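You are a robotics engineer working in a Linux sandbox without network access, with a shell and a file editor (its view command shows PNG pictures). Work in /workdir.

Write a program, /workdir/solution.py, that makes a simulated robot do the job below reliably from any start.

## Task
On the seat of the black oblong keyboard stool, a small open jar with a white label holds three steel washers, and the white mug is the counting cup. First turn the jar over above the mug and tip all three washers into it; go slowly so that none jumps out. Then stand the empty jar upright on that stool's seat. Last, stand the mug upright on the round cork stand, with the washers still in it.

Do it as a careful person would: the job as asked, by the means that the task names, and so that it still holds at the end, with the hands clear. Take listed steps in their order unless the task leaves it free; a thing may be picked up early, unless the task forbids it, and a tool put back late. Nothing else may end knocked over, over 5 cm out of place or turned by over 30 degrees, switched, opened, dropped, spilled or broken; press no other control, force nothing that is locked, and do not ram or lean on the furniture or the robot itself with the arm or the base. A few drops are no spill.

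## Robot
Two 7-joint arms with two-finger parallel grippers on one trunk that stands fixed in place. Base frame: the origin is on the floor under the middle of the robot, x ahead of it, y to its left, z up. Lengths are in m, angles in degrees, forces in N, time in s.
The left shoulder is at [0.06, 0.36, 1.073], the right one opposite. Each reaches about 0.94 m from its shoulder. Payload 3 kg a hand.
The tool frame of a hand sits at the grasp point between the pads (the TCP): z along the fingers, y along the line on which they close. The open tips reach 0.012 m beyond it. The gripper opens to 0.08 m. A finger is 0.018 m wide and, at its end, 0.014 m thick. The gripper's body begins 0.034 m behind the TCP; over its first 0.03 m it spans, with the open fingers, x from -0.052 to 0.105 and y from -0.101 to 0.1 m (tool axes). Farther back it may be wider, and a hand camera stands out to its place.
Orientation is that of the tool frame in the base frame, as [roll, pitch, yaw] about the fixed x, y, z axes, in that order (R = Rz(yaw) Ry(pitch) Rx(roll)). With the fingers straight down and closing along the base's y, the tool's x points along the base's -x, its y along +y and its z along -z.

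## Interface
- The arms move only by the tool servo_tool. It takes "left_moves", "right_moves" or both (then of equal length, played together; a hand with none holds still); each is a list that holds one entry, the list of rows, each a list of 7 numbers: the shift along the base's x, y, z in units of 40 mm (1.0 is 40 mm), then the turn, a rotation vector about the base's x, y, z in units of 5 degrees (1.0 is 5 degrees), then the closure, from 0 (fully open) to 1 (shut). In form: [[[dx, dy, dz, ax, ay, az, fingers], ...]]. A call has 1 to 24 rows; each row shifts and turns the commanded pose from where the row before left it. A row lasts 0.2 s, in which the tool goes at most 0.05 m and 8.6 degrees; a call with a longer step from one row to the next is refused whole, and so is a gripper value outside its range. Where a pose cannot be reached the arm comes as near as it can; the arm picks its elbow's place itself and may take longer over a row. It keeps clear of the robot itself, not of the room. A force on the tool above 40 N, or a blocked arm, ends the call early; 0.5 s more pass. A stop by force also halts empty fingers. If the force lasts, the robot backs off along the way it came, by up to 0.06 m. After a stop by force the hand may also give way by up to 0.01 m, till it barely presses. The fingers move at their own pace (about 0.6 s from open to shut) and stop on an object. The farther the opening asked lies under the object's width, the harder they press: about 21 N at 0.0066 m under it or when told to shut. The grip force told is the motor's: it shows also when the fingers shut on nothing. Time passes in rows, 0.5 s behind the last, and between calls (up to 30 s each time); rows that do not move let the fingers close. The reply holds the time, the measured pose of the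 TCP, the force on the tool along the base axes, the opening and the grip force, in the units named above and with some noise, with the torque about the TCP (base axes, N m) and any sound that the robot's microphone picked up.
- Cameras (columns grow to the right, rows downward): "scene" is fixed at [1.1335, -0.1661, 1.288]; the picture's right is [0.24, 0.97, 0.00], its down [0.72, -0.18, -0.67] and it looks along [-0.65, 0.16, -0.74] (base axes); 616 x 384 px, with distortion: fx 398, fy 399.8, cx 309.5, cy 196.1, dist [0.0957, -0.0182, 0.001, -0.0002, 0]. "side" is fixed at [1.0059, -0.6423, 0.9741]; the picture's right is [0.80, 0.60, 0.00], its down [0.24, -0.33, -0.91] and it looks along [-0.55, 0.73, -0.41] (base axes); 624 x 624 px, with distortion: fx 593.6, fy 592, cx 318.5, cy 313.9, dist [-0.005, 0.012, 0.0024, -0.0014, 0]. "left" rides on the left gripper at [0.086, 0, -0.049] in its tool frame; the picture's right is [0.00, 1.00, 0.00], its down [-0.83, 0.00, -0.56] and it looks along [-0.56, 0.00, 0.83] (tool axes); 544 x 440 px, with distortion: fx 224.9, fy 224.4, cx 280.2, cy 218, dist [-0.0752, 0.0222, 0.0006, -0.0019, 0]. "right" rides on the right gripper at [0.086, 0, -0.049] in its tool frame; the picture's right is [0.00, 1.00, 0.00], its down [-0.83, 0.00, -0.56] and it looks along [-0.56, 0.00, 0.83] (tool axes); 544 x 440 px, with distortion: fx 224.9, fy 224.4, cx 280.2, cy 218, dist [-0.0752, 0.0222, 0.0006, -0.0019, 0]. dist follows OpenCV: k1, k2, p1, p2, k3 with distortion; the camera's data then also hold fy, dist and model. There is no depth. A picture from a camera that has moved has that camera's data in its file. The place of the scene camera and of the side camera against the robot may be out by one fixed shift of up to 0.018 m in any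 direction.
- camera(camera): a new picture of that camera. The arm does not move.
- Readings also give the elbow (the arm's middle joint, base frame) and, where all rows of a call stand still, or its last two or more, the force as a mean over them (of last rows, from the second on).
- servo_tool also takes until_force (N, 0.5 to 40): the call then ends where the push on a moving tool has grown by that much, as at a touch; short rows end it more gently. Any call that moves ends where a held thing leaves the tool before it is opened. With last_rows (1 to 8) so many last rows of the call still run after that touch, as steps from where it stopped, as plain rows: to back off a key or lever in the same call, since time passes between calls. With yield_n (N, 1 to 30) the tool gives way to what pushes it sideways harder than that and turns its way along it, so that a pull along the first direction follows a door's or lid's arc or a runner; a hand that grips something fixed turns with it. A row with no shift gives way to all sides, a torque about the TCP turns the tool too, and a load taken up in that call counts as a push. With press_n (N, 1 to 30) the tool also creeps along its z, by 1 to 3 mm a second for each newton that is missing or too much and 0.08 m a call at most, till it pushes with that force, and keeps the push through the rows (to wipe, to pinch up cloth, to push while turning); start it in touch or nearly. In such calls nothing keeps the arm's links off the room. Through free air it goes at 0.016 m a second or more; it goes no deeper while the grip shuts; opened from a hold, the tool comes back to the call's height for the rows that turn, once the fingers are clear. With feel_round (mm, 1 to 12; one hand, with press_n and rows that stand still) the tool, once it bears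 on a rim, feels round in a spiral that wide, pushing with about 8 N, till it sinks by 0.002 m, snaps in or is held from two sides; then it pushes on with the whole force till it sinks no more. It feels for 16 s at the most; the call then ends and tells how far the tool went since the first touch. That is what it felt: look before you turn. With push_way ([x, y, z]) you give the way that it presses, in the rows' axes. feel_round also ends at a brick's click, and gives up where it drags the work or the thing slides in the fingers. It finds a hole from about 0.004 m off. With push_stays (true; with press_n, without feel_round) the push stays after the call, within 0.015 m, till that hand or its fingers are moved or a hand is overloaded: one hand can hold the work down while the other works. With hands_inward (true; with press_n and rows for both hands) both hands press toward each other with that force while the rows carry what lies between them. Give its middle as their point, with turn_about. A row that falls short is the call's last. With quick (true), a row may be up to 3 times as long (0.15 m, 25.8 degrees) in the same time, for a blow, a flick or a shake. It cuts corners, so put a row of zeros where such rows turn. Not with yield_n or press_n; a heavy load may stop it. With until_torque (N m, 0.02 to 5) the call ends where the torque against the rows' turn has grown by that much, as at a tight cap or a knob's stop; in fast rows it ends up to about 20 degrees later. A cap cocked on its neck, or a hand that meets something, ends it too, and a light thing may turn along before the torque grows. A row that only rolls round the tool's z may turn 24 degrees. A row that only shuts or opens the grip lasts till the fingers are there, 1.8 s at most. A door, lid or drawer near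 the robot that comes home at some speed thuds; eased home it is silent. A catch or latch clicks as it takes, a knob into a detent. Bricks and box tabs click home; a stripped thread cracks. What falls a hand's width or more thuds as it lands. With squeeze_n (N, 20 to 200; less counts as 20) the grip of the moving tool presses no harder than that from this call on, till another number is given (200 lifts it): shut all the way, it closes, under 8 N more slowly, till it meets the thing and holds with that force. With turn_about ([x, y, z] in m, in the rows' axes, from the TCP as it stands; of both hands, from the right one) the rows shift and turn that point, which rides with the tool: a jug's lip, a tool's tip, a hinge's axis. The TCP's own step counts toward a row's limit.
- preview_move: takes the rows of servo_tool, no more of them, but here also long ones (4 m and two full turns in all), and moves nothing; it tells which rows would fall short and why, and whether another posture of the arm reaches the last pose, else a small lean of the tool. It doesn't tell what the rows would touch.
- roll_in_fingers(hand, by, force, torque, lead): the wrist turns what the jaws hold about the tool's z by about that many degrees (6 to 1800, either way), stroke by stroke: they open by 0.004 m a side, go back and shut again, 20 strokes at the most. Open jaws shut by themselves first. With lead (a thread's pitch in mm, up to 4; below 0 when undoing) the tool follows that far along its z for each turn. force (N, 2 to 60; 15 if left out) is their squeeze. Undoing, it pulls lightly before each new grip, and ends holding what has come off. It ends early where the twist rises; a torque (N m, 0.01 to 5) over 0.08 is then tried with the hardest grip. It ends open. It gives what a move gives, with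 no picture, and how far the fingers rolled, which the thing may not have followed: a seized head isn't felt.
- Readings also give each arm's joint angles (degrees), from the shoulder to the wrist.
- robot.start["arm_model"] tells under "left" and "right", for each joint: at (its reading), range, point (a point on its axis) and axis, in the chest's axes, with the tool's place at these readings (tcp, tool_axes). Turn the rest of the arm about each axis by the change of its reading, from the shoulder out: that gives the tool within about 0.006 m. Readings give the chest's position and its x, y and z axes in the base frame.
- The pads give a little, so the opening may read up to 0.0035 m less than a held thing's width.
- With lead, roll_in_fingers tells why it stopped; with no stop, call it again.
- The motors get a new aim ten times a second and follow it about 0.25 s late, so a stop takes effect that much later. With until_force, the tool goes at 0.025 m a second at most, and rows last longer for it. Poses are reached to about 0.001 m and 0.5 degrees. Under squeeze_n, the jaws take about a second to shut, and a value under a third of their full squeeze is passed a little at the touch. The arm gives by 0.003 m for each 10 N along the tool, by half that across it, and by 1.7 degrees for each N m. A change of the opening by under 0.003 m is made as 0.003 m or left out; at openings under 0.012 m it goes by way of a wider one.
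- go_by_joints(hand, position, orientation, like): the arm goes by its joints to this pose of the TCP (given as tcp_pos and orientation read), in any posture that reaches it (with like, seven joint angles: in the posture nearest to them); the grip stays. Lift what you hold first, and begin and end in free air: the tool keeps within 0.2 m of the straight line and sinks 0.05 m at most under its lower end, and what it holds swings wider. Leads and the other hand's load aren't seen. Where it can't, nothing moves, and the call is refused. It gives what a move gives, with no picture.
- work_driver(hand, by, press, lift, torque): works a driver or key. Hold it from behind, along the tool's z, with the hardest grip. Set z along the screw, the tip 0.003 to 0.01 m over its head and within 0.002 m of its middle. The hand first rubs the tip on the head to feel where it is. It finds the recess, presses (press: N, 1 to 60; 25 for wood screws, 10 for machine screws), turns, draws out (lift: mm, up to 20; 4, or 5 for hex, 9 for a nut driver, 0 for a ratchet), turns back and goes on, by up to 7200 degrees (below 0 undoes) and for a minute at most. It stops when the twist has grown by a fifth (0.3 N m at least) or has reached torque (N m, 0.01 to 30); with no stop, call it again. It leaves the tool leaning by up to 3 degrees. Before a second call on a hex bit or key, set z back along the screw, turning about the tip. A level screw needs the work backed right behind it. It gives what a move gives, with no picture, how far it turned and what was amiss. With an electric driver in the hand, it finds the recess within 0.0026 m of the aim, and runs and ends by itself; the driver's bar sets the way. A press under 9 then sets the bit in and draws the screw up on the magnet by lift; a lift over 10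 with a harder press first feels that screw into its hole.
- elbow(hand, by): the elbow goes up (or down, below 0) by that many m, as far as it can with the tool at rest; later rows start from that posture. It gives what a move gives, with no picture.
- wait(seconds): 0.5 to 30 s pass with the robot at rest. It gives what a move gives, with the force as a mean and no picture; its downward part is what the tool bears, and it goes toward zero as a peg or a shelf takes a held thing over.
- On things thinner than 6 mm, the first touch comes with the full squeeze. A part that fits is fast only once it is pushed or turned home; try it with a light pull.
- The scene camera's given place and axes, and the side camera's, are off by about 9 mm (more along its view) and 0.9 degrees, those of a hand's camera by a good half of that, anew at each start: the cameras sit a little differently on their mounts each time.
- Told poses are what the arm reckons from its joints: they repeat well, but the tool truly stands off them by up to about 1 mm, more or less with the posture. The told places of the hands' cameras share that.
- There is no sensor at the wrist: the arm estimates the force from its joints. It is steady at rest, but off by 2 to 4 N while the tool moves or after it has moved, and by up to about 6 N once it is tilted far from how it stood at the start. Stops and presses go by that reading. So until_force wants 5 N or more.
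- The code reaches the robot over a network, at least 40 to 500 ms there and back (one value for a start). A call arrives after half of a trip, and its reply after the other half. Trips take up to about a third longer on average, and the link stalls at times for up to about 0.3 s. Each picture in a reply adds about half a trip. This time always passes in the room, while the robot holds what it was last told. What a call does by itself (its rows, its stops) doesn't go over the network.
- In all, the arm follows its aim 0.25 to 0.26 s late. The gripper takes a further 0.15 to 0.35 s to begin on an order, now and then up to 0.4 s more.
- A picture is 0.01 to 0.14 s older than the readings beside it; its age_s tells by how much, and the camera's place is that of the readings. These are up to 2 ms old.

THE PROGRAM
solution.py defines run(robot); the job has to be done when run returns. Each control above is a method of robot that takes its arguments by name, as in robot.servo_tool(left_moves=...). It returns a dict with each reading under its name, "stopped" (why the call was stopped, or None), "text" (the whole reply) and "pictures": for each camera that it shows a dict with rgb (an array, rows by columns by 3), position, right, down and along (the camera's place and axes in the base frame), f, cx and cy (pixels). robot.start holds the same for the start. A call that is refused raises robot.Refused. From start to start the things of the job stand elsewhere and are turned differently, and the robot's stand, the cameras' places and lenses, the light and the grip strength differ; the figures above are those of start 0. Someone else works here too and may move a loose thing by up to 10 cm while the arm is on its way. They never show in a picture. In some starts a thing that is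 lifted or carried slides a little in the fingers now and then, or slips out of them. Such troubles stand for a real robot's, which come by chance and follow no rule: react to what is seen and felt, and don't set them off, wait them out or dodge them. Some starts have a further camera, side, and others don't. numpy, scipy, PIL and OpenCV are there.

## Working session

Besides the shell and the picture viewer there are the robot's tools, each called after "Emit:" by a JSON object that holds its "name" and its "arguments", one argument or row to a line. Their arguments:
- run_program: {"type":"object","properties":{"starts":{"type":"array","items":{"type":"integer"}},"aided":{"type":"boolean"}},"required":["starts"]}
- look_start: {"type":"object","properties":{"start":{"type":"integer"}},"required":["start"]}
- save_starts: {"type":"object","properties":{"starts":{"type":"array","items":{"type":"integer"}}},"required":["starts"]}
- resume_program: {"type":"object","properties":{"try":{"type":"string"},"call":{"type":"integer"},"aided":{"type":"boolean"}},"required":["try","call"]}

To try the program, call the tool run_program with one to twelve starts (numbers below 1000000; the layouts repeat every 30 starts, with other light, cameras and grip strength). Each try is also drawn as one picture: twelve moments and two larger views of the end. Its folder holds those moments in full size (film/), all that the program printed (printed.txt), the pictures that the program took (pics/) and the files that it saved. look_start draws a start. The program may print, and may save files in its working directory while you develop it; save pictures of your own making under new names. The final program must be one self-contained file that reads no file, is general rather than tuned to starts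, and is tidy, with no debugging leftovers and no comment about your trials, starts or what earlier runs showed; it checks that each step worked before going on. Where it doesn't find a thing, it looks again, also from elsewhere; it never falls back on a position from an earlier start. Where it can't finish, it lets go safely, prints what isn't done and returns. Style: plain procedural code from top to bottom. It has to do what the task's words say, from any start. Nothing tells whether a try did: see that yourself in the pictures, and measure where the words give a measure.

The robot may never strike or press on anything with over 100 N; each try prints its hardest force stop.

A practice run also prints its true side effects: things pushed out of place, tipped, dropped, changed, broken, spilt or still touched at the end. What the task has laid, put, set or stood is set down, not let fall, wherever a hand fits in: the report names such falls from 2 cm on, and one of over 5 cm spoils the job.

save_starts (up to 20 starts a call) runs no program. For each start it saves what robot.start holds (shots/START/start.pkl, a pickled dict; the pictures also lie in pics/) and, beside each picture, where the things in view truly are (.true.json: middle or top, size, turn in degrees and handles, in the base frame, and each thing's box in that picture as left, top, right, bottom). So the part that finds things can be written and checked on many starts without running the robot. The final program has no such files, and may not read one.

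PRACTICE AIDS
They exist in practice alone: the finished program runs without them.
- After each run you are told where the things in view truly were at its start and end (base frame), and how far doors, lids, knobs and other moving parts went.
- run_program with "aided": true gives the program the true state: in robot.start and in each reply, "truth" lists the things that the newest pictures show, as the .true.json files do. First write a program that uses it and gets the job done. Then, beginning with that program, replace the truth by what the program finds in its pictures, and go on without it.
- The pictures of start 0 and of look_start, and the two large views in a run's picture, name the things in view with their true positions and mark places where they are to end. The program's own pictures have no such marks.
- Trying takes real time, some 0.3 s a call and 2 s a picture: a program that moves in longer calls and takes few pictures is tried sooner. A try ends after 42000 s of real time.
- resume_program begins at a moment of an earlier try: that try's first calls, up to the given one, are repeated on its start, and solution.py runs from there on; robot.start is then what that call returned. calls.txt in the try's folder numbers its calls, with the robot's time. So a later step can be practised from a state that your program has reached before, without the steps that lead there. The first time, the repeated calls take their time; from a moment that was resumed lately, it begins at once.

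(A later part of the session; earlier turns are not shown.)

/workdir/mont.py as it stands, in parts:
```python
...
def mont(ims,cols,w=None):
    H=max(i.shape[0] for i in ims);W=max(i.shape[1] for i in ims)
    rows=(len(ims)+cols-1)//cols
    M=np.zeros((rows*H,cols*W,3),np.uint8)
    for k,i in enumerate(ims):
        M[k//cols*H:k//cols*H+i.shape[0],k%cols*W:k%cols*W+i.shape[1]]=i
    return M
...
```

```bash
cd /workdir && sed -n 760,1090p solution.py
```

```text
    hand, jar = hand_points(JAR_GRIP_WIDTH), thing_points("jar", in_hand)
    rolls, poses, rises = np.arange(0, POUR[-1, 0] + 1, 7.5), [], []
    for roll in rolls:
        pitch, beside, before = (np.interp(roll, POUR[:, 0], POUR[:, k]) for k in (1, 2, 3))
        rotation = facing(azimuth, pitch, -roll)
        axis = rotation @ frame[:, 2]
        downhill = unit(axis * axis[2] - UP) * min(1, roll / 60)
        lip = rotation @ centre + MOUTH_HEIGHT * axis + MOUTH_RADIUS * downhill
        pose = (rim + 0.014 * UP + beside * heading(azimuth - 90) - before * heading(azimuth) - lip, rotation)
        rise = 0.0
        while True:
            hand_at, jar_at = (placed(shifted(pose, rise * UP), points) for points in (hand, jar))
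            if (gap(hand_at, ("mug", "stand")) > 0.004 and gap(jar_at, ("mug", "stand")) > 0.0115
                    and min(hand_at[:, 2].min(), jar_at[:, 2].min()) > seat + 0.02):
                break
            rise += 0.003
        poses.append(pose)
        rises.append(rise)
    rises = [max(rises[max(k - 1, 0):k + 2]) if roll < 100 else rises[k] for k, roll in enumerate(rolls)]
    return [shifted(pose, rise * UP) for pose, rise in zip(poses, rises)], rolls, np.array(rises)


def choose_pour(robot, in_hand):
    """The azimuth from which the jar, held like this, can be turned over lowest, or None."""
    choices = []
    for azimuth in range(-18, 61, 6):
        way, rolls, rises = pour_way(in_hand, azimuth)
        choices.append((rises[rolls > 110].mean() + 0.0001 * abs(azimuth - 18), azimuth, way))
    for _, azimuth, way in sorted(choices, key=lambda choice: choice[0]):
        if reachable(robot, "right", way):
            return azimuth
    return None


def jar_sits_well(robot):
    """Tells whether the pads still lie on the jar's straight wall."""
    measure_hold(robot, "right")
    if "right" not in held or now["right_width"] < JAR_GRIP_WIDTH - 0.003:
        return False
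    grip_height = placed(inverse(held["right"][1]), np.zeros(3))[2] + RING["jar"][2]
    return abs(grip_height - JAR_GRIP_HEIGHT) < 0.009


def tip_jar(robot):
    """Turns the jar over above the mug and upright again. Breaks off if the hold or the mug is amiss."""
    azimuth = choose_pour(robot, held["right"][1])
    if azimuth is None:
        return
    way, _, _ = pour_way(held["right"][1], azimuth)
    if not (travel(robot, "right", way[0], step=0.01, turn=4) and jar_sits_well(robot)
            and confirmed(past(look(robot, "left"), "jar"), "mug")):
        return
    way, rolls, _ = pour_way(held["right"][1], azimuth)
    flat = np.searchsorted(rolls, 91)
    if (glide(robot, "right", way[:flat], step=0.012, turn=4) and confirmed(past(look(robot, "left"), "jar"), "mug")
            and glide(robot, "right", way[flat:], step=0.004, turn=1.5)):
        now.update(robot.wait(seconds=1.5))
        back = way[::-1]
    else:
        height = place["mug"][0][2] + 0.13
        back = [shifted(pose, UP * (height - pose[0][2])) for pose in (aim["right"], way[0])]
    if not glide(robot, "right", back, step=0.012, turn=4):
        glide(robot, "right", [shifted(aim["right"], 0.08 * UP), shifted(way[0], 0.12 * UP)], step=0.012, turn=4)


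def choose_spot(robot):
    """A free place for the jar near one where a thing has stood, and the azimuth from which to reach it."""
    offsets = np.vstack([np.zeros(3)] + [circle(radius, 12) for radius in (0.012, 0.025, 0.04)])
    for spot in (first["jar"], stood["jar"], (foot("mug", first["mug"]) + RING["jar"][2] * UP, first["mug"][1])):
        around = [shifted(spot, turn_onto(UP, spot[1][:, 2]) @ offset) for offset in offsets]
        room = np.array([gap(thing_points("jar", pose), ("mug", "stand")) for pose in around])
        order = np.argsort(2 * np.linalg.norm(offsets, axis=1) - np.minimum(room, 0.04))
        pose, azimuth = choose_grasp(robot, [around[k] for k in order if room[k] > 0.022][:8])
        if pose:
            return pose, azimuth
    return None, None


def bring_jar_back(robot):
    """Brings a held jar just over a free place of the seat. Returns that place or None."""
    if "right" not in held:
        return None
    note(past(look(robot, "left"), "jar"), "mug")
    spot, azimuth = choose_spot(robot)
    measure_hold(robot, "right")
    if spot is None or "right" not in held:
        return None
    over = shifted(hand_for("right", spot, facing(azimuth, 16)), 0.02 * UP)
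    return spot if travel(robot, "right", over, step=0.01, turn=4) else None


def jar_is_empty(view):
    contrast = view and bottom_contrast(view, place["jar"])
    return contrast is not None and contrast < 0.4


def pour_out(robot):
    """Tips the held jar unless it has to be grasped anew.

    Returns the free place under it or None, and whether it looks empty."""
    spot = below("right")
    if not jar_sits_well(robot):
        return spot, False
    tip_jar(robot)
    spot = bring_jar_back(robot)
    return spot, jar_is_empty(measure_hold(robot, "right"))


def let_go_of_jar(robot, spot=None):
    """Sets a held jar down on the seat and takes the open hand away."""
    for _ in range(3):
        spot = spot or bring_jar_back(robot)
        if spot and "right" in held and lower(robot, "right", spot, 0.015):
            break
        spot = None
    else:
        lower_to_touch(robot, "right")
    if closure["right"] != OPEN:
        release_jar(robot)


# ---------------------------------------------------------------- handling the mug

def on_stand():
    """The mug's pose in the middle of the stand."""
    centre, frame = place["stand"]
    return centre + RING["mug"][2] * frame[:, 2], frame


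def mug_pinch(azimuth, pitch, side, depth):
    rim, frame = place["mug"]
    rotation = turn_onto(UP, frame[:, 2]) @ facing(azimuth, pitch)
    return rim - side * RING["mug"][0] * rotation[:, 1] - depth * frame[:, 2], rotation


def choose_pinch(robot, hand, goal):
    """A deep pinch on the mug's wall that has room and is within reach, here and at the goal, or None."""
    points = hand_points(0.08 * (1 - AJAR))
    for side in (1, -1):
        for pitch, depth in ((78, 0.023), (68, 0.018)):
            for azimuth in SIDE[hand] * np.array([-25, -10, -40, 5, -55, 20]):
                pinch = mug_pinch(azimuth, pitch, side, depth)
                there = shifted(pinch, goal[0] - place["mug"][0])
                if (clearance(points, [shifted(pinch, 0.06 * UP), pinch], place, hollow=True) > 0.002
                        and gap(placed(there, points), ["jar"]) > 0.005
                        and reachable(robot, hand, [pinch, shifted(there, 0.025 * UP), there])):
                    return azimuth, pitch, side, depth
    return None


def take_mug(robot, hand, choice):
    """Pinches the mug's wall from above. Tells whether it is held."""
    closure[hand] = AJAR
    return (travel(robot, hand, shifted(mug_pinch(*choice), 0.06 * UP)) and confirmed(look(robot, hand), "mug")
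            and glide(robot, hand, [mug_pinch(*choice)], step=0.005, until_force=12)
            and confirmed(look(robot, hand), "mug") and grasp(robot, hand, "mug", (0.002, 0.012)))


def carry_mug(robot, hand, spot):
    """Carries the mug to a spot of the seat, or else to the stand, checking hold and stand before each leg.

    A mug that has slid too far is lowered on the way. Tells whether it stands on something."""
    for leg in range(8):
        if not measure_hold(robot, hand):
            return False
        in_place = spot or any(confirmed(past(look(robot, other), "mug"), "stand") for other in HANDS)
        goal = spot or on_stand()
        to_go = (goal[0] - place["mug"][0]) * [1, 1, 0]
        pinch_depth = -placed(inverse(held[hand][1]), np.zeros(3))[2]
        if pinch_depth < 0.012 and gap(thing_points("mug", below(hand)), ("jar", "stand")) > 0.005:
            return lower(robot, hand, below(hand), 0.008)
        if leg and in_place and np.linalg.norm(to_go) < 0.005 and lower(robot, hand, goal, 0.008):
            return True
        if hand not in held:
            return False
        over = shifted(hand_for(hand, goal, aim[hand][1]), 0.022 * UP)
        if leg == 0:
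            over = shifted(aim[hand], UP * max(over[0][2] - aim[hand][0][2], 0.02))
        elif np.linalg.norm(to_go) > 0.125:
            over = shifted(over, -0.105 * unit(to_go))
        travel(robot, hand, over, step=0.01, turn=3)
    return False


def let_go_of_mug(robot, hand, standing=False):
    """Takes the hand off the mug, after setting it back on the seat if it still hangs in the fingers."""
    if hand in held and not standing:
        travel(robot, hand, shifted(hand_for(hand, stood["mug"], aim[hand][1]), 0.04 * UP), step=0.01, turn=3)
        lower_to_touch(robot, hand)
    set_fingers(robot, hand, AJAR)
    glide(robot, hand, [shifted(aim[hand], 0.07 * UP)], step=0.012)
    closure[hand] = OPEN


def move_mug(robot, hand, spot=None):
    """Has a go at standing the mug on a spot of the seat, or else on the stand. Tells whether the hand can."""
    choice = choose_pinch(robot, hand, spot or on_stand())
    if choice:
        let_go_of_mug(robot, hand, standing=take_mug(robot, hand, choice) and carry_mug(robot, hand, spot))
    return bool(choice)


def move_mug_aside(robot):
    """Has a go at setting the mug between its first place and the stand, well clear of the jar."""
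    along = (first.get("stand", first["mug"])[0] - first["mug"][0]) * [1, 1, 0]
    spots = [(first["mug"][0] + share * along, turn_onto(place["mug"][1][:, 2], UP) @ place["mug"][1])
             for share in (0, 0.15, 0.3, 0.45)]
    spots = [spot for spot in spots if distance(spot, place["mug"]) > 0.02
             and gap(thing_points("mug", spot), ("jar", "stand")) > 0.008]
    if not spots:
        return False
    spot = max(spots, key=lambda spot: min(gap(thing_points("mug", spot), ["jar"]), 0.045))
    for hand, other in (HANDS, HANDS[::-1]):
        park(robot, other, farther=0.2 if hand == "right" else 0.0)
        if move_mug(robot, hand, spot):
            park(robot, hand)
            return True
    return False


# ---------------------------------------------------------------- the steps

def empty_jar(robot):
    """Tips the jar out over the mug and sets it down. Tells whether it was seen empty, and seen standing so."""
    empty = False
    for _ in range(10):
        if inspect(robot, "left", "mug") is None:
            break
        park(robot, "left")
        view = inspect(robot, "right", "jar")
        if view is None or jar_is_empty(view):
            park(robot, "right")
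            return (True, True) if view else (empty, False)
        pose, azimuth = choose_grasp(robot, [place["jar"]])
        if pose and choose_pour(robot, compose(inverse(jar_grasp(pose, azimuth)[2]), pose)) is not None:
            spot, empty = pour_out(robot) if take_jar(robot, azimuth) else (None, False)
            let_go_of_jar(robot, spot)
            park(robot, "right")
        elif not move_mug_aside(robot):
            print("There is no room to take the jar and turn it over above the mug.")
            break
    return empty, False


def washers_are_in_mug(robot):
    """Tells whether washers are seen in the mug and none on the seat around it."""
    for height in (0.18, 0.15):
        view = inspect(robot, "left", "mug", height)
        if view is None:
            return False
        bottom = foot("mug", place["mug"])
        if (washer_score(view, bottom + 0.009 * UP, 0.026) > 0.3
                and washer_score(past(view, "mug", "jar"), bottom, 0.18) < 0.6):
            return True
    return False


def find_stand(robot):
    """Looks for the stand at its last place and then on both sides of the mug."""
    seat = foot("mug", place["mug"])
    guesses = [place["stand"]] if "stand" in place else []
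    for guess in guesses + [(seat + [0, y, RING["stand"][2]], np.eye(3)) for y in (0.16, -0.04)]:
        place["stand"] = guess
        if inspect(robot, "left", "stand", height=0.27):
            return True
    del place["stand"]
    return False


def mug_is_on_stand():
    return "stand" in place and distance(place["mug"], on_stand()) < 0.018


def stand_mug(robot):
    """Stands the mug on the cork stand. Tells whether it is seen there once the hand is clear."""
    for _ in range(10):
        if inspect(robot, "left", "mug") is None:
            return False
        view = past(look(robot, "right"), "mug")
        note(view, "jar")
        if mug_is_on_stand():
            note(view, "stand")
        if not (mug_is_on_stand() or find_stand(robot)):
            return False
        if mug_is_on_stand():
            park(robot, "left")
            if confirmed(look(robot, "left"), "mug"):
                return True
        elif not (move_mug(robot, "left") or move_mug_aside(robot)):
            print("No hand can take the mug to the stand.")
            return False
    return False


def do_steps(robot, done):
    """Works through the steps and marks in done those that are seen to hold."""
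    if not survey(robot):
        print("I cannot find the jar and the mug.")
        return
    empty, done[1] = empty_jar(robot)
    done[0] = empty and washers_are_in_mug(robot)
    done[2] = done[0] and done[1] and stand_mug(robot)
    park(robot, "left")
    if done[2] and not note(look(robot, "right"), "jar"):
        done[1] = inspect(robot, "right", "jar") is not None
        park(robot, "right")


def run(robot):
    for store in (now, first, place, held):
        store.clear()
    now.update(robot.start)
    for hand in HANDS:
        aim[hand], closure[hand], mount[hand] = tool_pose(hand), OPEN, np.zeros(6)
    done = [False] * len(STEPS)
    try:
        do_steps(robot, done)
    except robot.Refused as refusal:
        print("A call was refused:", refusal)
        for hand, (thing, _) in list(held.items()):
            if thing == "jar":
                let_go_of_jar(robot)
            else:
                let_go_of_mug(robot, hand)
    undone = [step for step, holds in zip(STEPS, done) if not holds]
    print("Not done: " + "; ".join(undone) + "." if undone else "All done.")
```

Emit:
{"name": "run_program", "arguments": {
  "starts": [500,501,502,503,504,505,506,507,508,509,510,511]
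}}

```text
start 500: the program ran to its end; ended at 190 s after 99 calls; force stops 0; side effects: none; picture: runs/023_start500/film.png
truly, at the start (base frame, m): small jar middle [0.652, -0.16, 0.509], turned -90.0 degrees; mug middle [0.652, -0.071, 0.514], turned -92.0 degrees; washer middle [0.65, -0.16, 0.477], turned -90.0 degrees; stool seat top [0.651, -0.052, 0.468], turned -100.0 degrees; cork record stand middle [0.667, 0.136, 0.474], turned -91.0 degrees
truly, at the end (base frame, m): small jar middle [0.653, -0.183, 0.509], turned -89.0 degrees; mug middle [0.666, 0.124, 0.532], turned -93.0 degrees; washer middle [0.656, 0.157, 0.493], turned -142.0 degrees; washer middle [0.666, 0.147, 0.494], turned -111.0 degrees; washer middle [0.678, 0.146, 0.491], turned -119.0 degrees; stool seat top [0.651, -0.052, 0.468], turned -100.0 degrees; cork record stand middle [0.667, 0.136, 0.474], turned -91.0 degrees; keyboard stool middle [0.651, -0.052, 0.234], turned -100.0 degrees
truly, parts that move: stool clamp knob turns from 0 (shut) to 360 (open) degrees: 360 at the start, 360 to 360 on the way, 360 at the end
All done.

start 501: the program ran to its end; ended at 156 s after 101 calls; force stops 0; side effects: none; picture: runs/023_start501/film.png
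truly, at the start (base frame, m): small jar middle [0.652, -0.16, 0.509], turned -90.0 degrees; mug middle [0.652, -0.071, 0.514], turned -92.0 degrees; washer middle [0.65, -0.16, 0.472], turned -90.0 degrees; washer middle [0.65, -0.16, 0.474], turned -90.0 degrees; washer middle [0.65, -0.16, 0.477], turned -90.0 degrees; stool seat top [0.651, -0.052, 0.468], turned -100.0 degrees; cork record stand middle [0.667, 0.132, 0.474], turned -92.0 degrees
truly, at the end (base frame, m): small jar middle [0.622, -0.176, 0.51], turned -85.0 degrees; mug middle [0.664, 0.119, 0.533], turned -99.0 degrees; washer middle [0.662, 0.15, 0.492], turned -65.0 degrees; washer middle [0.686, 0.143, 0.492], turned -135.0 degrees; washer middle [0.647, 0.137, 0.492], turned -14.0 degrees; stool seat top [0.651, -0.052, 0.468], turned -100.0 degrees; cork record stand middle [0.667, 0.132, 0.474], turned -92.0 degrees; keyboard stool middle [0.651, -0.052, 0.234], turned -100.0 degrees
All done.

start 502: the program ran to its end; ended at 170 s after 99 calls; force stops 0; side effects: none; picture: runs/023_start502/film.png
truly, at the start (base frame, m): small jar middle [0.652, -0.16, 0.509], turned -90.0 degrees; mug middle [0.652, -0.071, 0.514], turned -92.0 degrees; washer middle [0.65, -0.16, 0.472], turned -90.0 degrees; washer middle [0.65, -0.16, 0.474], turned -90.0 degrees; washer middle [0.65, -0.16, 0.477], turned -90.0 degrees; stool seat top [0.651, -0.052, 0.468], turned -100.0 degrees; cork record stand middle [0.667, 0.136, 0.474], turned -90.0 degrees
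truly, at the end (base frame, m): small jar middle [0.655, -0.185, 0.509], turned -90.0 degrees; mug middle [0.666, 0.123, 0.532], turned -93.0 degrees; washer middle [0.65, 0.137, 0.495], turned 91.0 degrees; washer middle [0.659, 0.144, 0.491], turned -4.0 degrees; washer middle [0.671, 0.143, 0.494], turned -104.0 degrees; stool seat top [0.651, -0.052, 0.468], turned -100.0 degrees; cork record stand middle [0.667, 0.136, 0.474], turned -90.0 degrees; keyboard stool middle [0.651, -0.052, 0.234], turned -100.0 degrees
All done.

start 503: the program ran to its end; ended at 142 s after 99 calls; force stops 0; side effects: none; picture: runs/023_start503/film.png
truly, at the start (base frame, m): small jar middle [0.652, -0.16, 0.509], turned -90.0 degrees; mug middle [0.652, -0.071, 0.514], turned -92.0 degrees; washer middle [0.65, -0.16, 0.472], turned -90.0 degrees; washer middle [0.65, -0.16, 0.474], turned -90.0 degrees; washer middle [0.65, -0.16, 0.477], turned -90.0 degrees; stool seat top [0.651, -0.052, 0.468], turned -100.0 degrees; cork record stand middle [0.668, 0.132, 0.474], turned -90.0 degrees
truly, at the end (base frame, m): small jar middle [0.65, -0.19, 0.51], turned -86.0 degrees; mug middle [0.668, 0.119, 0.533], turned -94.0 degrees; washer middle [0.65, 0.143, 0.491], turned -78.0 degrees; washer middle [0.683, 0.119, 0.493], turned 115.0 degrees; washer middle [0.664, 0.134, 0.494], turned 130.0 degrees; stool seat top [0.651, -0.052, 0.468], turned -100.0 degrees; cork record stand middle [0.667, 0.132, 0.474], turned -90.0 degrees; keyboard stool middle [0.651, -0.052, 0.234], turned -100.0 degrees
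truly, parts that move: stool clamp knob turns from 0 (shut) to 360 (open) degrees: 360 at the start, 360 to 360 on the way, 360 at the end
All done.

start 504: the program ran to its end; ended at 151 s after 99 calls; force stops 0; side effects: none; picture: runs/023_start504/film.png
truly, at the start (base frame, m): small jar middle [0.652, -0.16, 0.509], turned -90.0 degrees; mug middle [0.652, -0.071, 0.514], turned -92.0 degrees; washer middle [0.65, -0.16, 0.472], turned -90.0 degrees; washer middle [0.65, -0.16, 0.474], turned -90.0 degrees; washer middle [0.65, -0.16, 0.477], turned -90.0 degrees; stool seat top [0.651, -0.052, 0.468], turned -100.0 degrees; cork record stand middle [0.668, 0.132, 0.474], turned -87.0 degrees
truly, at the end (base frame, m): small jar middle [0.653, -0.186, 0.51], turned -90.0 degrees; mug middle [0.667, 0.119, 0.533], turned -91.0 degrees; washer middle [0.689, 0.129, 0.493], turned 172.0 degrees; washer middle [0.681, 0.124, 0.496], turned 162.0 degrees; washer middle [0.655, 0.145, 0.491], turned -142.0 degrees; stool seat top [0.651, -0.052, 0.468], turned -100.0 degrees; cork record stand middle [0.668, 0.132, 0.474], turned -87.0 degrees; keyboard stool middle [0.651, -0.052, 0.234], turned -100.0 degrees
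All done.

start 505: the program ran to its end; ended at 135 s after 99 calls; force stops 0; side effects: none; picture: runs/023_start505/film.png
truly, at the start (base frame, m): small jar middle [0.652, -0.16, 0.509], turned -90.0 degrees; mug middle [0.652, -0.071, 0.514], turned -92.0 degrees; stool seat top [0.651, -0.052, 0.468], turned -100.0 degrees; cork record stand middle [0.667, 0.134, 0.474], turned -91.0 degrees
truly, at the end (base frame, m): small jar middle [0.651, -0.183, 0.51], turned -89.0 degrees; mug middle [0.667, 0.12, 0.533], turned -91.0 degrees; washer middle [0.687, 0.142, 0.492], turned -127.0 degrees; washer middle [0.653, 0.126, 0.493], turned 146.0 degrees; washer middle [0.646, 0.147, 0.499], turned -83.0 degrees; stool seat top [0.651, -0.052, 0.468], turned -100.0 degrees; cork record stand middle [0.667, 0.134, 0.474], turned -91.0 degrees; keyboard stool middle [0.651, -0.052, 0.234], turned -100.0 degrees
truly, parts that move: stool clamp knob turns from 0 (shut) to 360 (open) degrees: 360 at the start, 360 to 360 on the way, 360 at the end
All done.

start 506: the program ran to its end; ended at 186 s after 121 calls; force stops 0; side effects: none; picture: runs/023_start506/film.png
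truly, at the start (base frame, m): small jar middle [0.652, -0.16, 0.509], turned -90.0 degrees; mug middle [0.652, -0.071, 0.514], turned -92.0 degrees; washer middle [0.65, -0.16, 0.472], turned -90.0 degrees; washer middle [0.65, -0.16, 0.474], turned -90.0 degrees; washer middle [0.65, -0.16, 0.477], turned -90.0 degrees; stool seat top [0.651, -0.052, 0.468], turned -100.0 degrees; cork record stand middle [0.667, 0.137, 0.474], turned -93.0 degrees
truly, at the end (base frame, m): small jar middle [0.649, -0.184, 0.51], turned -85.0 degrees; mug middle [0.667, 0.123, 0.532], turned -93.0 degrees; washer middle [0.668, 0.149, 0.494], turned 24.0 degrees; washer middle [0.652, 0.145, 0.495], turned 178.0 degrees; washer middle [0.67, 0.142, 0.492], turned 175.0 degrees; stool seat top [0.651, -0.052, 0.468], turned -100.0 degrees; cork record stand middle [0.667, 0.137, 0.474], turned -93.0 degrees; keyboard stool middle [0.651, -0.052, 0.234], turned -100.0 degrees
All done.

start 507: the program ran to its end; ended at 161 s after 100 calls; force stops 0; side effects: none; picture: runs/023_start507/film.png
truly, at the start (base frame, m): small jar middle [0.652, -0.16, 0.509], turned -90.0 degrees; mug middle [0.652, -0.071, 0.514], turned -92.0 degrees; washer middle [0.65, -0.16, 0.472], turned -90.0 degrees; washer middle [0.65, -0.16, 0.474], turned -90.0 degrees; washer middle [0.65, -0.16, 0.477], turned -90.0 degrees; stool seat top [0.651, -0.052, 0.468], turned -100.0 degrees; vinyl record middle [0.669, 0.191, 0.478], turned -63.0 degrees
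truly, at the end (base frame, m): small jar middle [0.565, -0.144, 0.509], turned -67.0 degrees; mug middle [0.652, -0.071, 0.514], turned -92.0 degrees; washer middle [0.636, -0.053, 0.478], turned 177.0 degrees; washer middle [0.655, -0.035, 0.475], turned 158.0 degrees; washer middle [0.649, -0.048, 0.477], turned 128.0 degrees; stool seat top [0.651, -0.052, 0.468], turned -100.0 degrees; vinyl record middle [0.669, 0.191, 0.478], turned -63.0 degrees; keyboard stool middle [0.651, -0.052, 0.234], turned -100.0 degrees
I see no upright stand here.
I see no upright stand here.
Not done: standing the mug on the stand.

start 508: the program ran to its end; ended at 155 s after 99 calls; force stops 0; side effects: none; picture: runs/023_start508/film.png
truly, at the start (base frame, m): small jar middle [0.652, -0.16, 0.509], turned -90.0 degrees; mug middle [0.652, -0.071, 0.514], turned -92.0 degrees; washer middle [0.65, -0.16, 0.472], turned -90.0 degrees; washer middle [0.65, -0.16, 0.474], turned -90.0 degrees; washer middle [0.65, -0.16, 0.477], turned -90.0 degrees; stool seat top [0.651, -0.052, 0.468], turned -100.0 degrees; cork record stand middle [0.667, 0.131, 0.474], turned -89.0 degrees
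truly, at the end (base frame, m): small jar middle [0.654, -0.182, 0.509], turned -84.0 degrees; mug middle [0.667, 0.119, 0.533], turned -91.0 degrees; washer middle [0.678, 0.126, 0.494], turned 154.0 degrees; washer middle [0.66, 0.141, 0.492], turned 75.0 degrees; washer middle [0.649, 0.128, 0.494], turned 137.0 degrees; stool seat top [0.651, -0.052, 0.468], turned -100.0 degrees; cork record stand middle [0.667, 0.131, 0.474], turned -89.0 degrees; keyboard stool middle [0.651, -0.052, 0.234], turned -100.0 degrees
All done.

start 509: the program ran to its end; ended at 173 s after 121 calls; force stops 0; side effects: none; picture: runs/023_start509/film.png
truly, at the start (base frame, m): small jar middle [0.652, -0.16, 0.509], turned -90.0 degrees; mug middle [0.652, -0.071, 0.514], turned -92.0 degrees; washer middle [0.65, -0.16, 0.472], turned -90.0 degrees; washer middle [0.65, -0.16, 0.474], turned -90.0 degrees; washer middle [0.65, -0.16, 0.477], turned -90.0 degrees; cork record stand middle [0.668, 0.132, 0.474], turned -88.0 degrees
truly, at the end (base frame, m): small jar middle [0.654, -0.184, 0.509], turned -88.0 degrees; mug middle [0.667, 0.117, 0.533], turned -94.0 degrees; washer middle [0.676, 0.16, 0.5], turned 39.0 degrees; washer middle [0.682, 0.132, 0.492], turned -125.0 degrees; washer middle [0.65, 0.123, 0.493], turned 58.0 degrees; stool seat top [0.651, -0.052, 0.468], turned -100.0 degrees; cork record stand middle [0.668, 0.132, 0.474], turned -88.0 degrees; keyboard stool middle [0.651, -0.052, 0.234], turned -100.0 degrees
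The jar has slipped out of the fingers.
All done.

start 510: the program ran to its end; ended at 226 s after 141 calls; force stops 0; side effects: none; picture: runs/023_start510/film.png
truly, at the start (base frame, m): small jar middle [0.652, -0.11, 0.509], turned -90.0 degrees; mug middle [0.652, -0.021, 0.514], turned -92.0 degrees; stool seat top [0.651, -0.002, 0.468], turned -100.0 degrees; cork record stand middle [0.668, 0.183, 0.474], turned -90.0 degrees
truly, at the end (base frame, m): small jar middle [0.654, -0.13, 0.509], turned -86.0 degrees; mug middle [0.668, 0.17, 0.533], turned -94.0 degrees; washer middle [0.655, 0.173, 0.495], turned 71.0 degrees; washer middle [0.68, 0.166, 0.495], turned 158.0 degrees; washer middle [0.663, 0.164, 0.494], turned -121.0 degrees; stool seat top [0.651, -0.002, 0.468], turned -100.0 degrees; cork record stand middle [0.668, 0.183, 0.474], turned -90.0 degrees; keyboard stool middle [0.651, -0.002, 0.234], turned -100.0 degrees
truly, parts that move: stool clamp knob turns from 0 (shut) to 360 (open) degrees: 360 at the start, 360 to 360 on the way, 360 at the end
All done.

start 511: the program ran to its end; ended at 224 s after 141 calls; force stops 0; side effects: none; picture: runs/023_start511/film.png
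truly, at the start (base frame, m): small jar middle [0.652, -0.21, 0.509], turned -90.0 degrees; mug middle [0.652, -0.121, 0.514], turned -92.0 degrees; washer middle [0.65, -0.21, 0.472], turned -90.0 degrees; washer middle [0.65, -0.21, 0.474], turned -90.0 degrees; washer middle [0.65, -0.21, 0.477], turned -90.0 degrees; stool seat top [0.651, -0.102, 0.468], turned -100.0 degrees; cork record stand middle [0.668, 0.083, 0.474], turned -89.0 degrees
truly, at the end (base frame, m): small jar middle [0.653, -0.231, 0.509], turned -85.0 degrees; mug middle [0.668, 0.07, 0.533], turned -97.0 degrees; washer middle [0.69, 0.076, 0.493], turned 69.0 degrees; washer middle [0.659, 0.07, 0.496], turned 15.0 degrees; washer middle [0.661, 0.066, 0.494], turned -30.0 degrees; stool seat top [0.651, -0.102, 0.468], turned -100.0 degrees; cork record stand middle [0.668, 0.083, 0.474], turned -88.0 degrees; keyboard stool middle [0.651, -0.102, 0.234], turned -100.0 degrees
All done.
```

View /workdir/runs/023_start507/film.png

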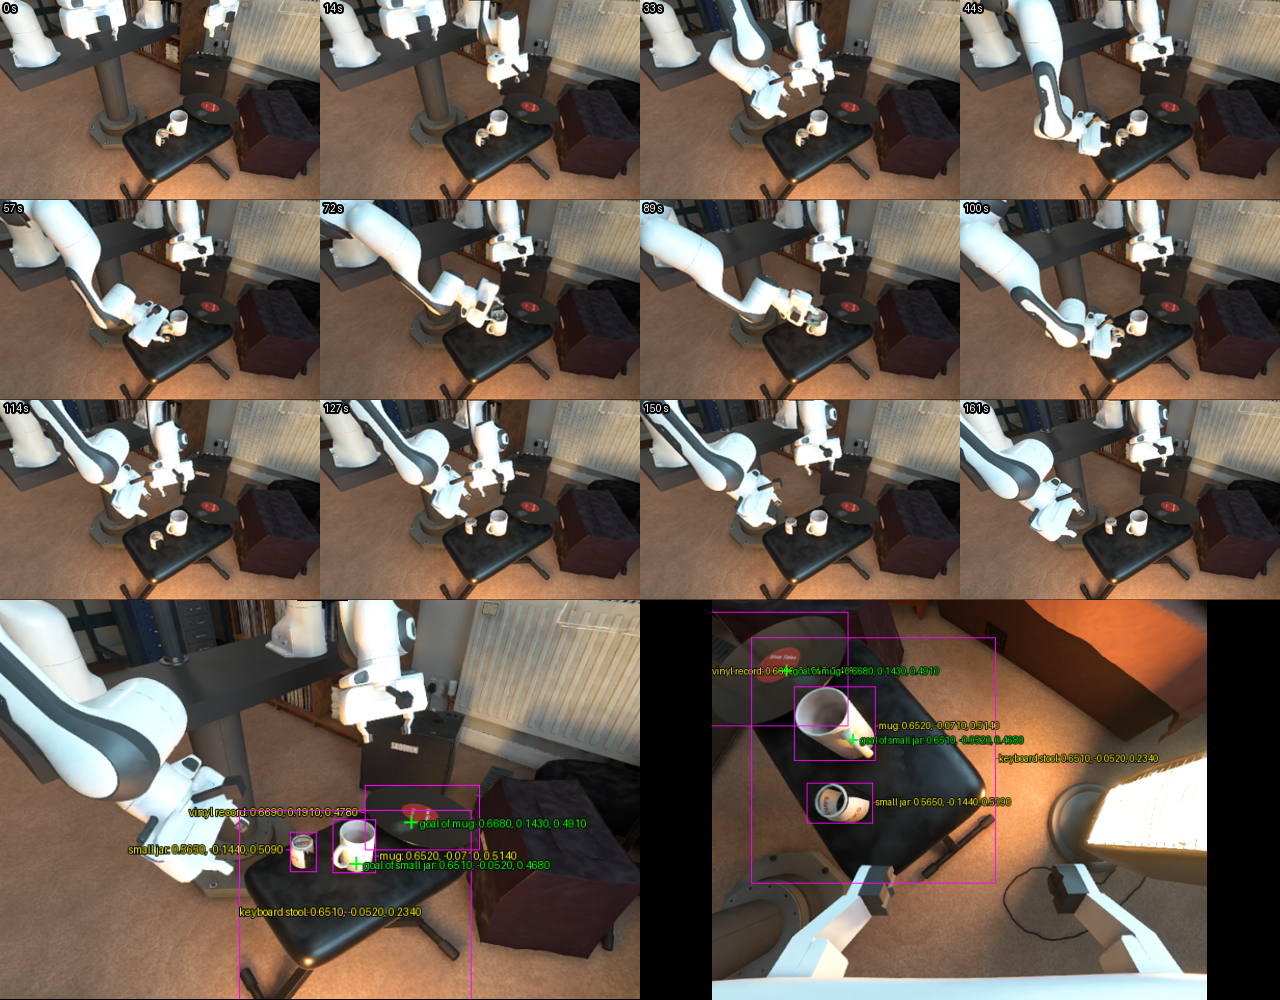

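```bash
cd /workdir && ls runs/023_start507 runs/023_start507/pics runs/023_start507/film; cut -c1-150 runs/023_start507/calls.txt | head -110
```

```text
runs/023_start507:
calls.txt
film
film.png
pics
printed.txt
solution.py

runs/023_start507/film:
00_0s.png
01_14s.png
02_33s.png
03_44s.png
04_57s.png
05_72s.png
06_89s.png
07_100s.png
08_114s.png
09_127s.png
10_150s.png
11_161s.png

runs/023_start507/pics:
000_left.json
000_left.png
000_right.json
000_right.png
000_scene.json
000_scene.png
000_side.json
000_side.png
001_left.json
001_left.png
002_right.json
002_right.png
006_left.json
006_left.png
008_left.json
008_left.png
011_left.json
011_left.png
016_right.json
016_right.png
018_right.json
018_right.png
021_right.json
021_right.png
025_left.json
025_left.png
028_right.json
028_right.png
033_right.json
033_right.png
034_left.json
034_left.png
036_right.json
036_right.png
039_right.json
039_right.png
043_right.json
043_right.png
047_right.json
047_right.png
048_left.json
048_left.png
052_left.json
052_left.png
064_left.json
064_left.png
066_right.json
066_right.png
069_right.json
069_right.png
071_right.json
071_right.png
078_left.json
078_left.png
081_right.json
081_right.png
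083_right.json
083_right.png
086_right.json
086_right.png
089_left.json
089_left.png
092_left.json
092_left.png
093_right.json
093_right.png
095_left.json
095_left.png
097_left.json
097_left.png
100_left.json
100_left.png
102_left.json
102_left.png
104_left.json
104_left.png
107_left.json
107_left.png
110_left.json
110_left.png
112_left.json
112_left.png
115_left.json
115_left.png
118_left.json
118_left.png
120_left.json
120_left.png
123_left.json
123_left.png
1 0.2 s camera
2 0.7 s camera
3 8.4 s go_by_joints
4 9.4 s servo_tool
5 9.7 s camera
6 11.7 s servo_tool
7 12.0 s camera
8 14.0 s servo_tool
9 14.3 s camera
10 15.9 s servo_tool
11 20.2 s go_by_joints
12 21.3 s servo_tool
13 21.6 s camera
14 23.2 s servo_tool
15 23.5 s camera
16 26.1 s servo_tool
17 26.4 s camera
18 28.6 s servo_tool
19 32.7 s servo_tool
20 33.0 s camera
21 35.0 s servo_tool
22 36.5 s servo_tool
23 36.8 s camera
24 37.4 s preview_move
25 38.3 s preview_move
26 40.3 s servo_tool
27 40.6 s camera
28 41.2 s camera
29 43.2 s servo_tool
30 43.5 s camera
31 47.2 s servo_tool
32 47.5 s camera
33 49.6 s servo_tool
34 51.6 s servo_tool
35 52.0 s camera
36 53.7 s preview_move
37 57.3 s servo_tool
38 57.7 s camera
39 58.7 s camera
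40 64.6 s servo_tool
41 65.6 s servo_tool
42 65.9 s camera
43 71.8 s servo_tool
44 77.4 s servo_tool
45 80.6 s servo_tool
46 83.0 s wait
47 88.6 s servo_tool
48 93.7 s servo_tool
49 94.0 s camera
50 94.8 s preview_move
51 95.2 s camera
52 99.8 s servo_tool
53 100.1 s camera
54 104.3 s servo_tool
55 104.6 s camera
56 106.7 s servo_tool
57 109.7 s servo_tool
58 111.7 s servo_tool
59 113.5 s servo_tool
60 113.8 s camera
61 115.9 s servo_tool
62 117.3 s servo_tool
63 117.6 s camera
64 119.4 s servo_tool
65 119.8 s camera
66 121.3 s servo_tool
67 121.6 s camera
68 123.6 s servo_tool
69 125.4 s servo_tool
70 125.8 s camera
71 127.0 s servo_tool
72 127.3 s camera
73 127.8 s camera
74 129.9 s servo_tool
75 130.2 s camera
76 131.9 s servo_tool
77 132.2 s camera
78 134.0 s servo_tool
79 134.3 s camera
80 136.5 s servo_tool
81 136.8 s camera
82 138.8 s servo_tool
83 139.2 s camera
84 141.1 s servo_tool
85 141.4 s camera
86 143.7 s servo_tool
87 145.9 s servo_tool
88 146.3 s camera
89 148.0 s servo_tool
90 148.3 s camera
91 150.1 s servo_tool
92 150.3 s camera
93 152.2 s servo_tool
94 154.1 s servo_tool
95 154.4 s camera
96 156.3 s servo_tool
97 156.6 s camera
98 158.6 s servo_tool
99 158.9 s camera
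100 161.1 s servo_tool
```

```bash
cd /workdir && cat mont.py; python3 - <<'E'
import cv2,numpy as np
from mont import mont
ims=[cv2.imread(f'runs/023_start507/pics/{n}.png') for n in ('000_left','095_left','102_left','110_left','000_scene','000_side')]
ims=[cv2.resize(i,(640,520)) for i in ims]
cv2.imwrite('v/m.png',mont(ims,3))
E
```

```text
import pickle,sys,numpy as np,cv2
def mont(ims,cols,w=None):
    H=max(i.shape[0] for i in ims);W=max(i.shape[1] for i in ims)
    rows=(len(ims)+cols-1)//cols
    M=np.zeros((rows*H,cols*W,3),np.uint8)
    for k,i in enumerate(ims):
        M[k//cols*H:k//cols*H+i.shape[0],k%cols*W:k%cols*W+i.shape[1]]=i
    return M
if __name__=='__main__':
    cam=sys.argv[1]; a,b=int(sys.argv[2]),int(sys.argv[3])
    ims=[]
    for s in range(a,b):
        d=pickle.load(open(f'shots/{s}/start.pkl','rb'))
        if cam in d['pictures']:
            im=d['pictures'][cam]['rgb'][...,::-1].copy()
            cv2.putText(im,str(s),(5,25),0,0.9,(0,255,0),2); ims.append(im)
    cv2.imwrite('v/m.png',mont(ims,3))
```

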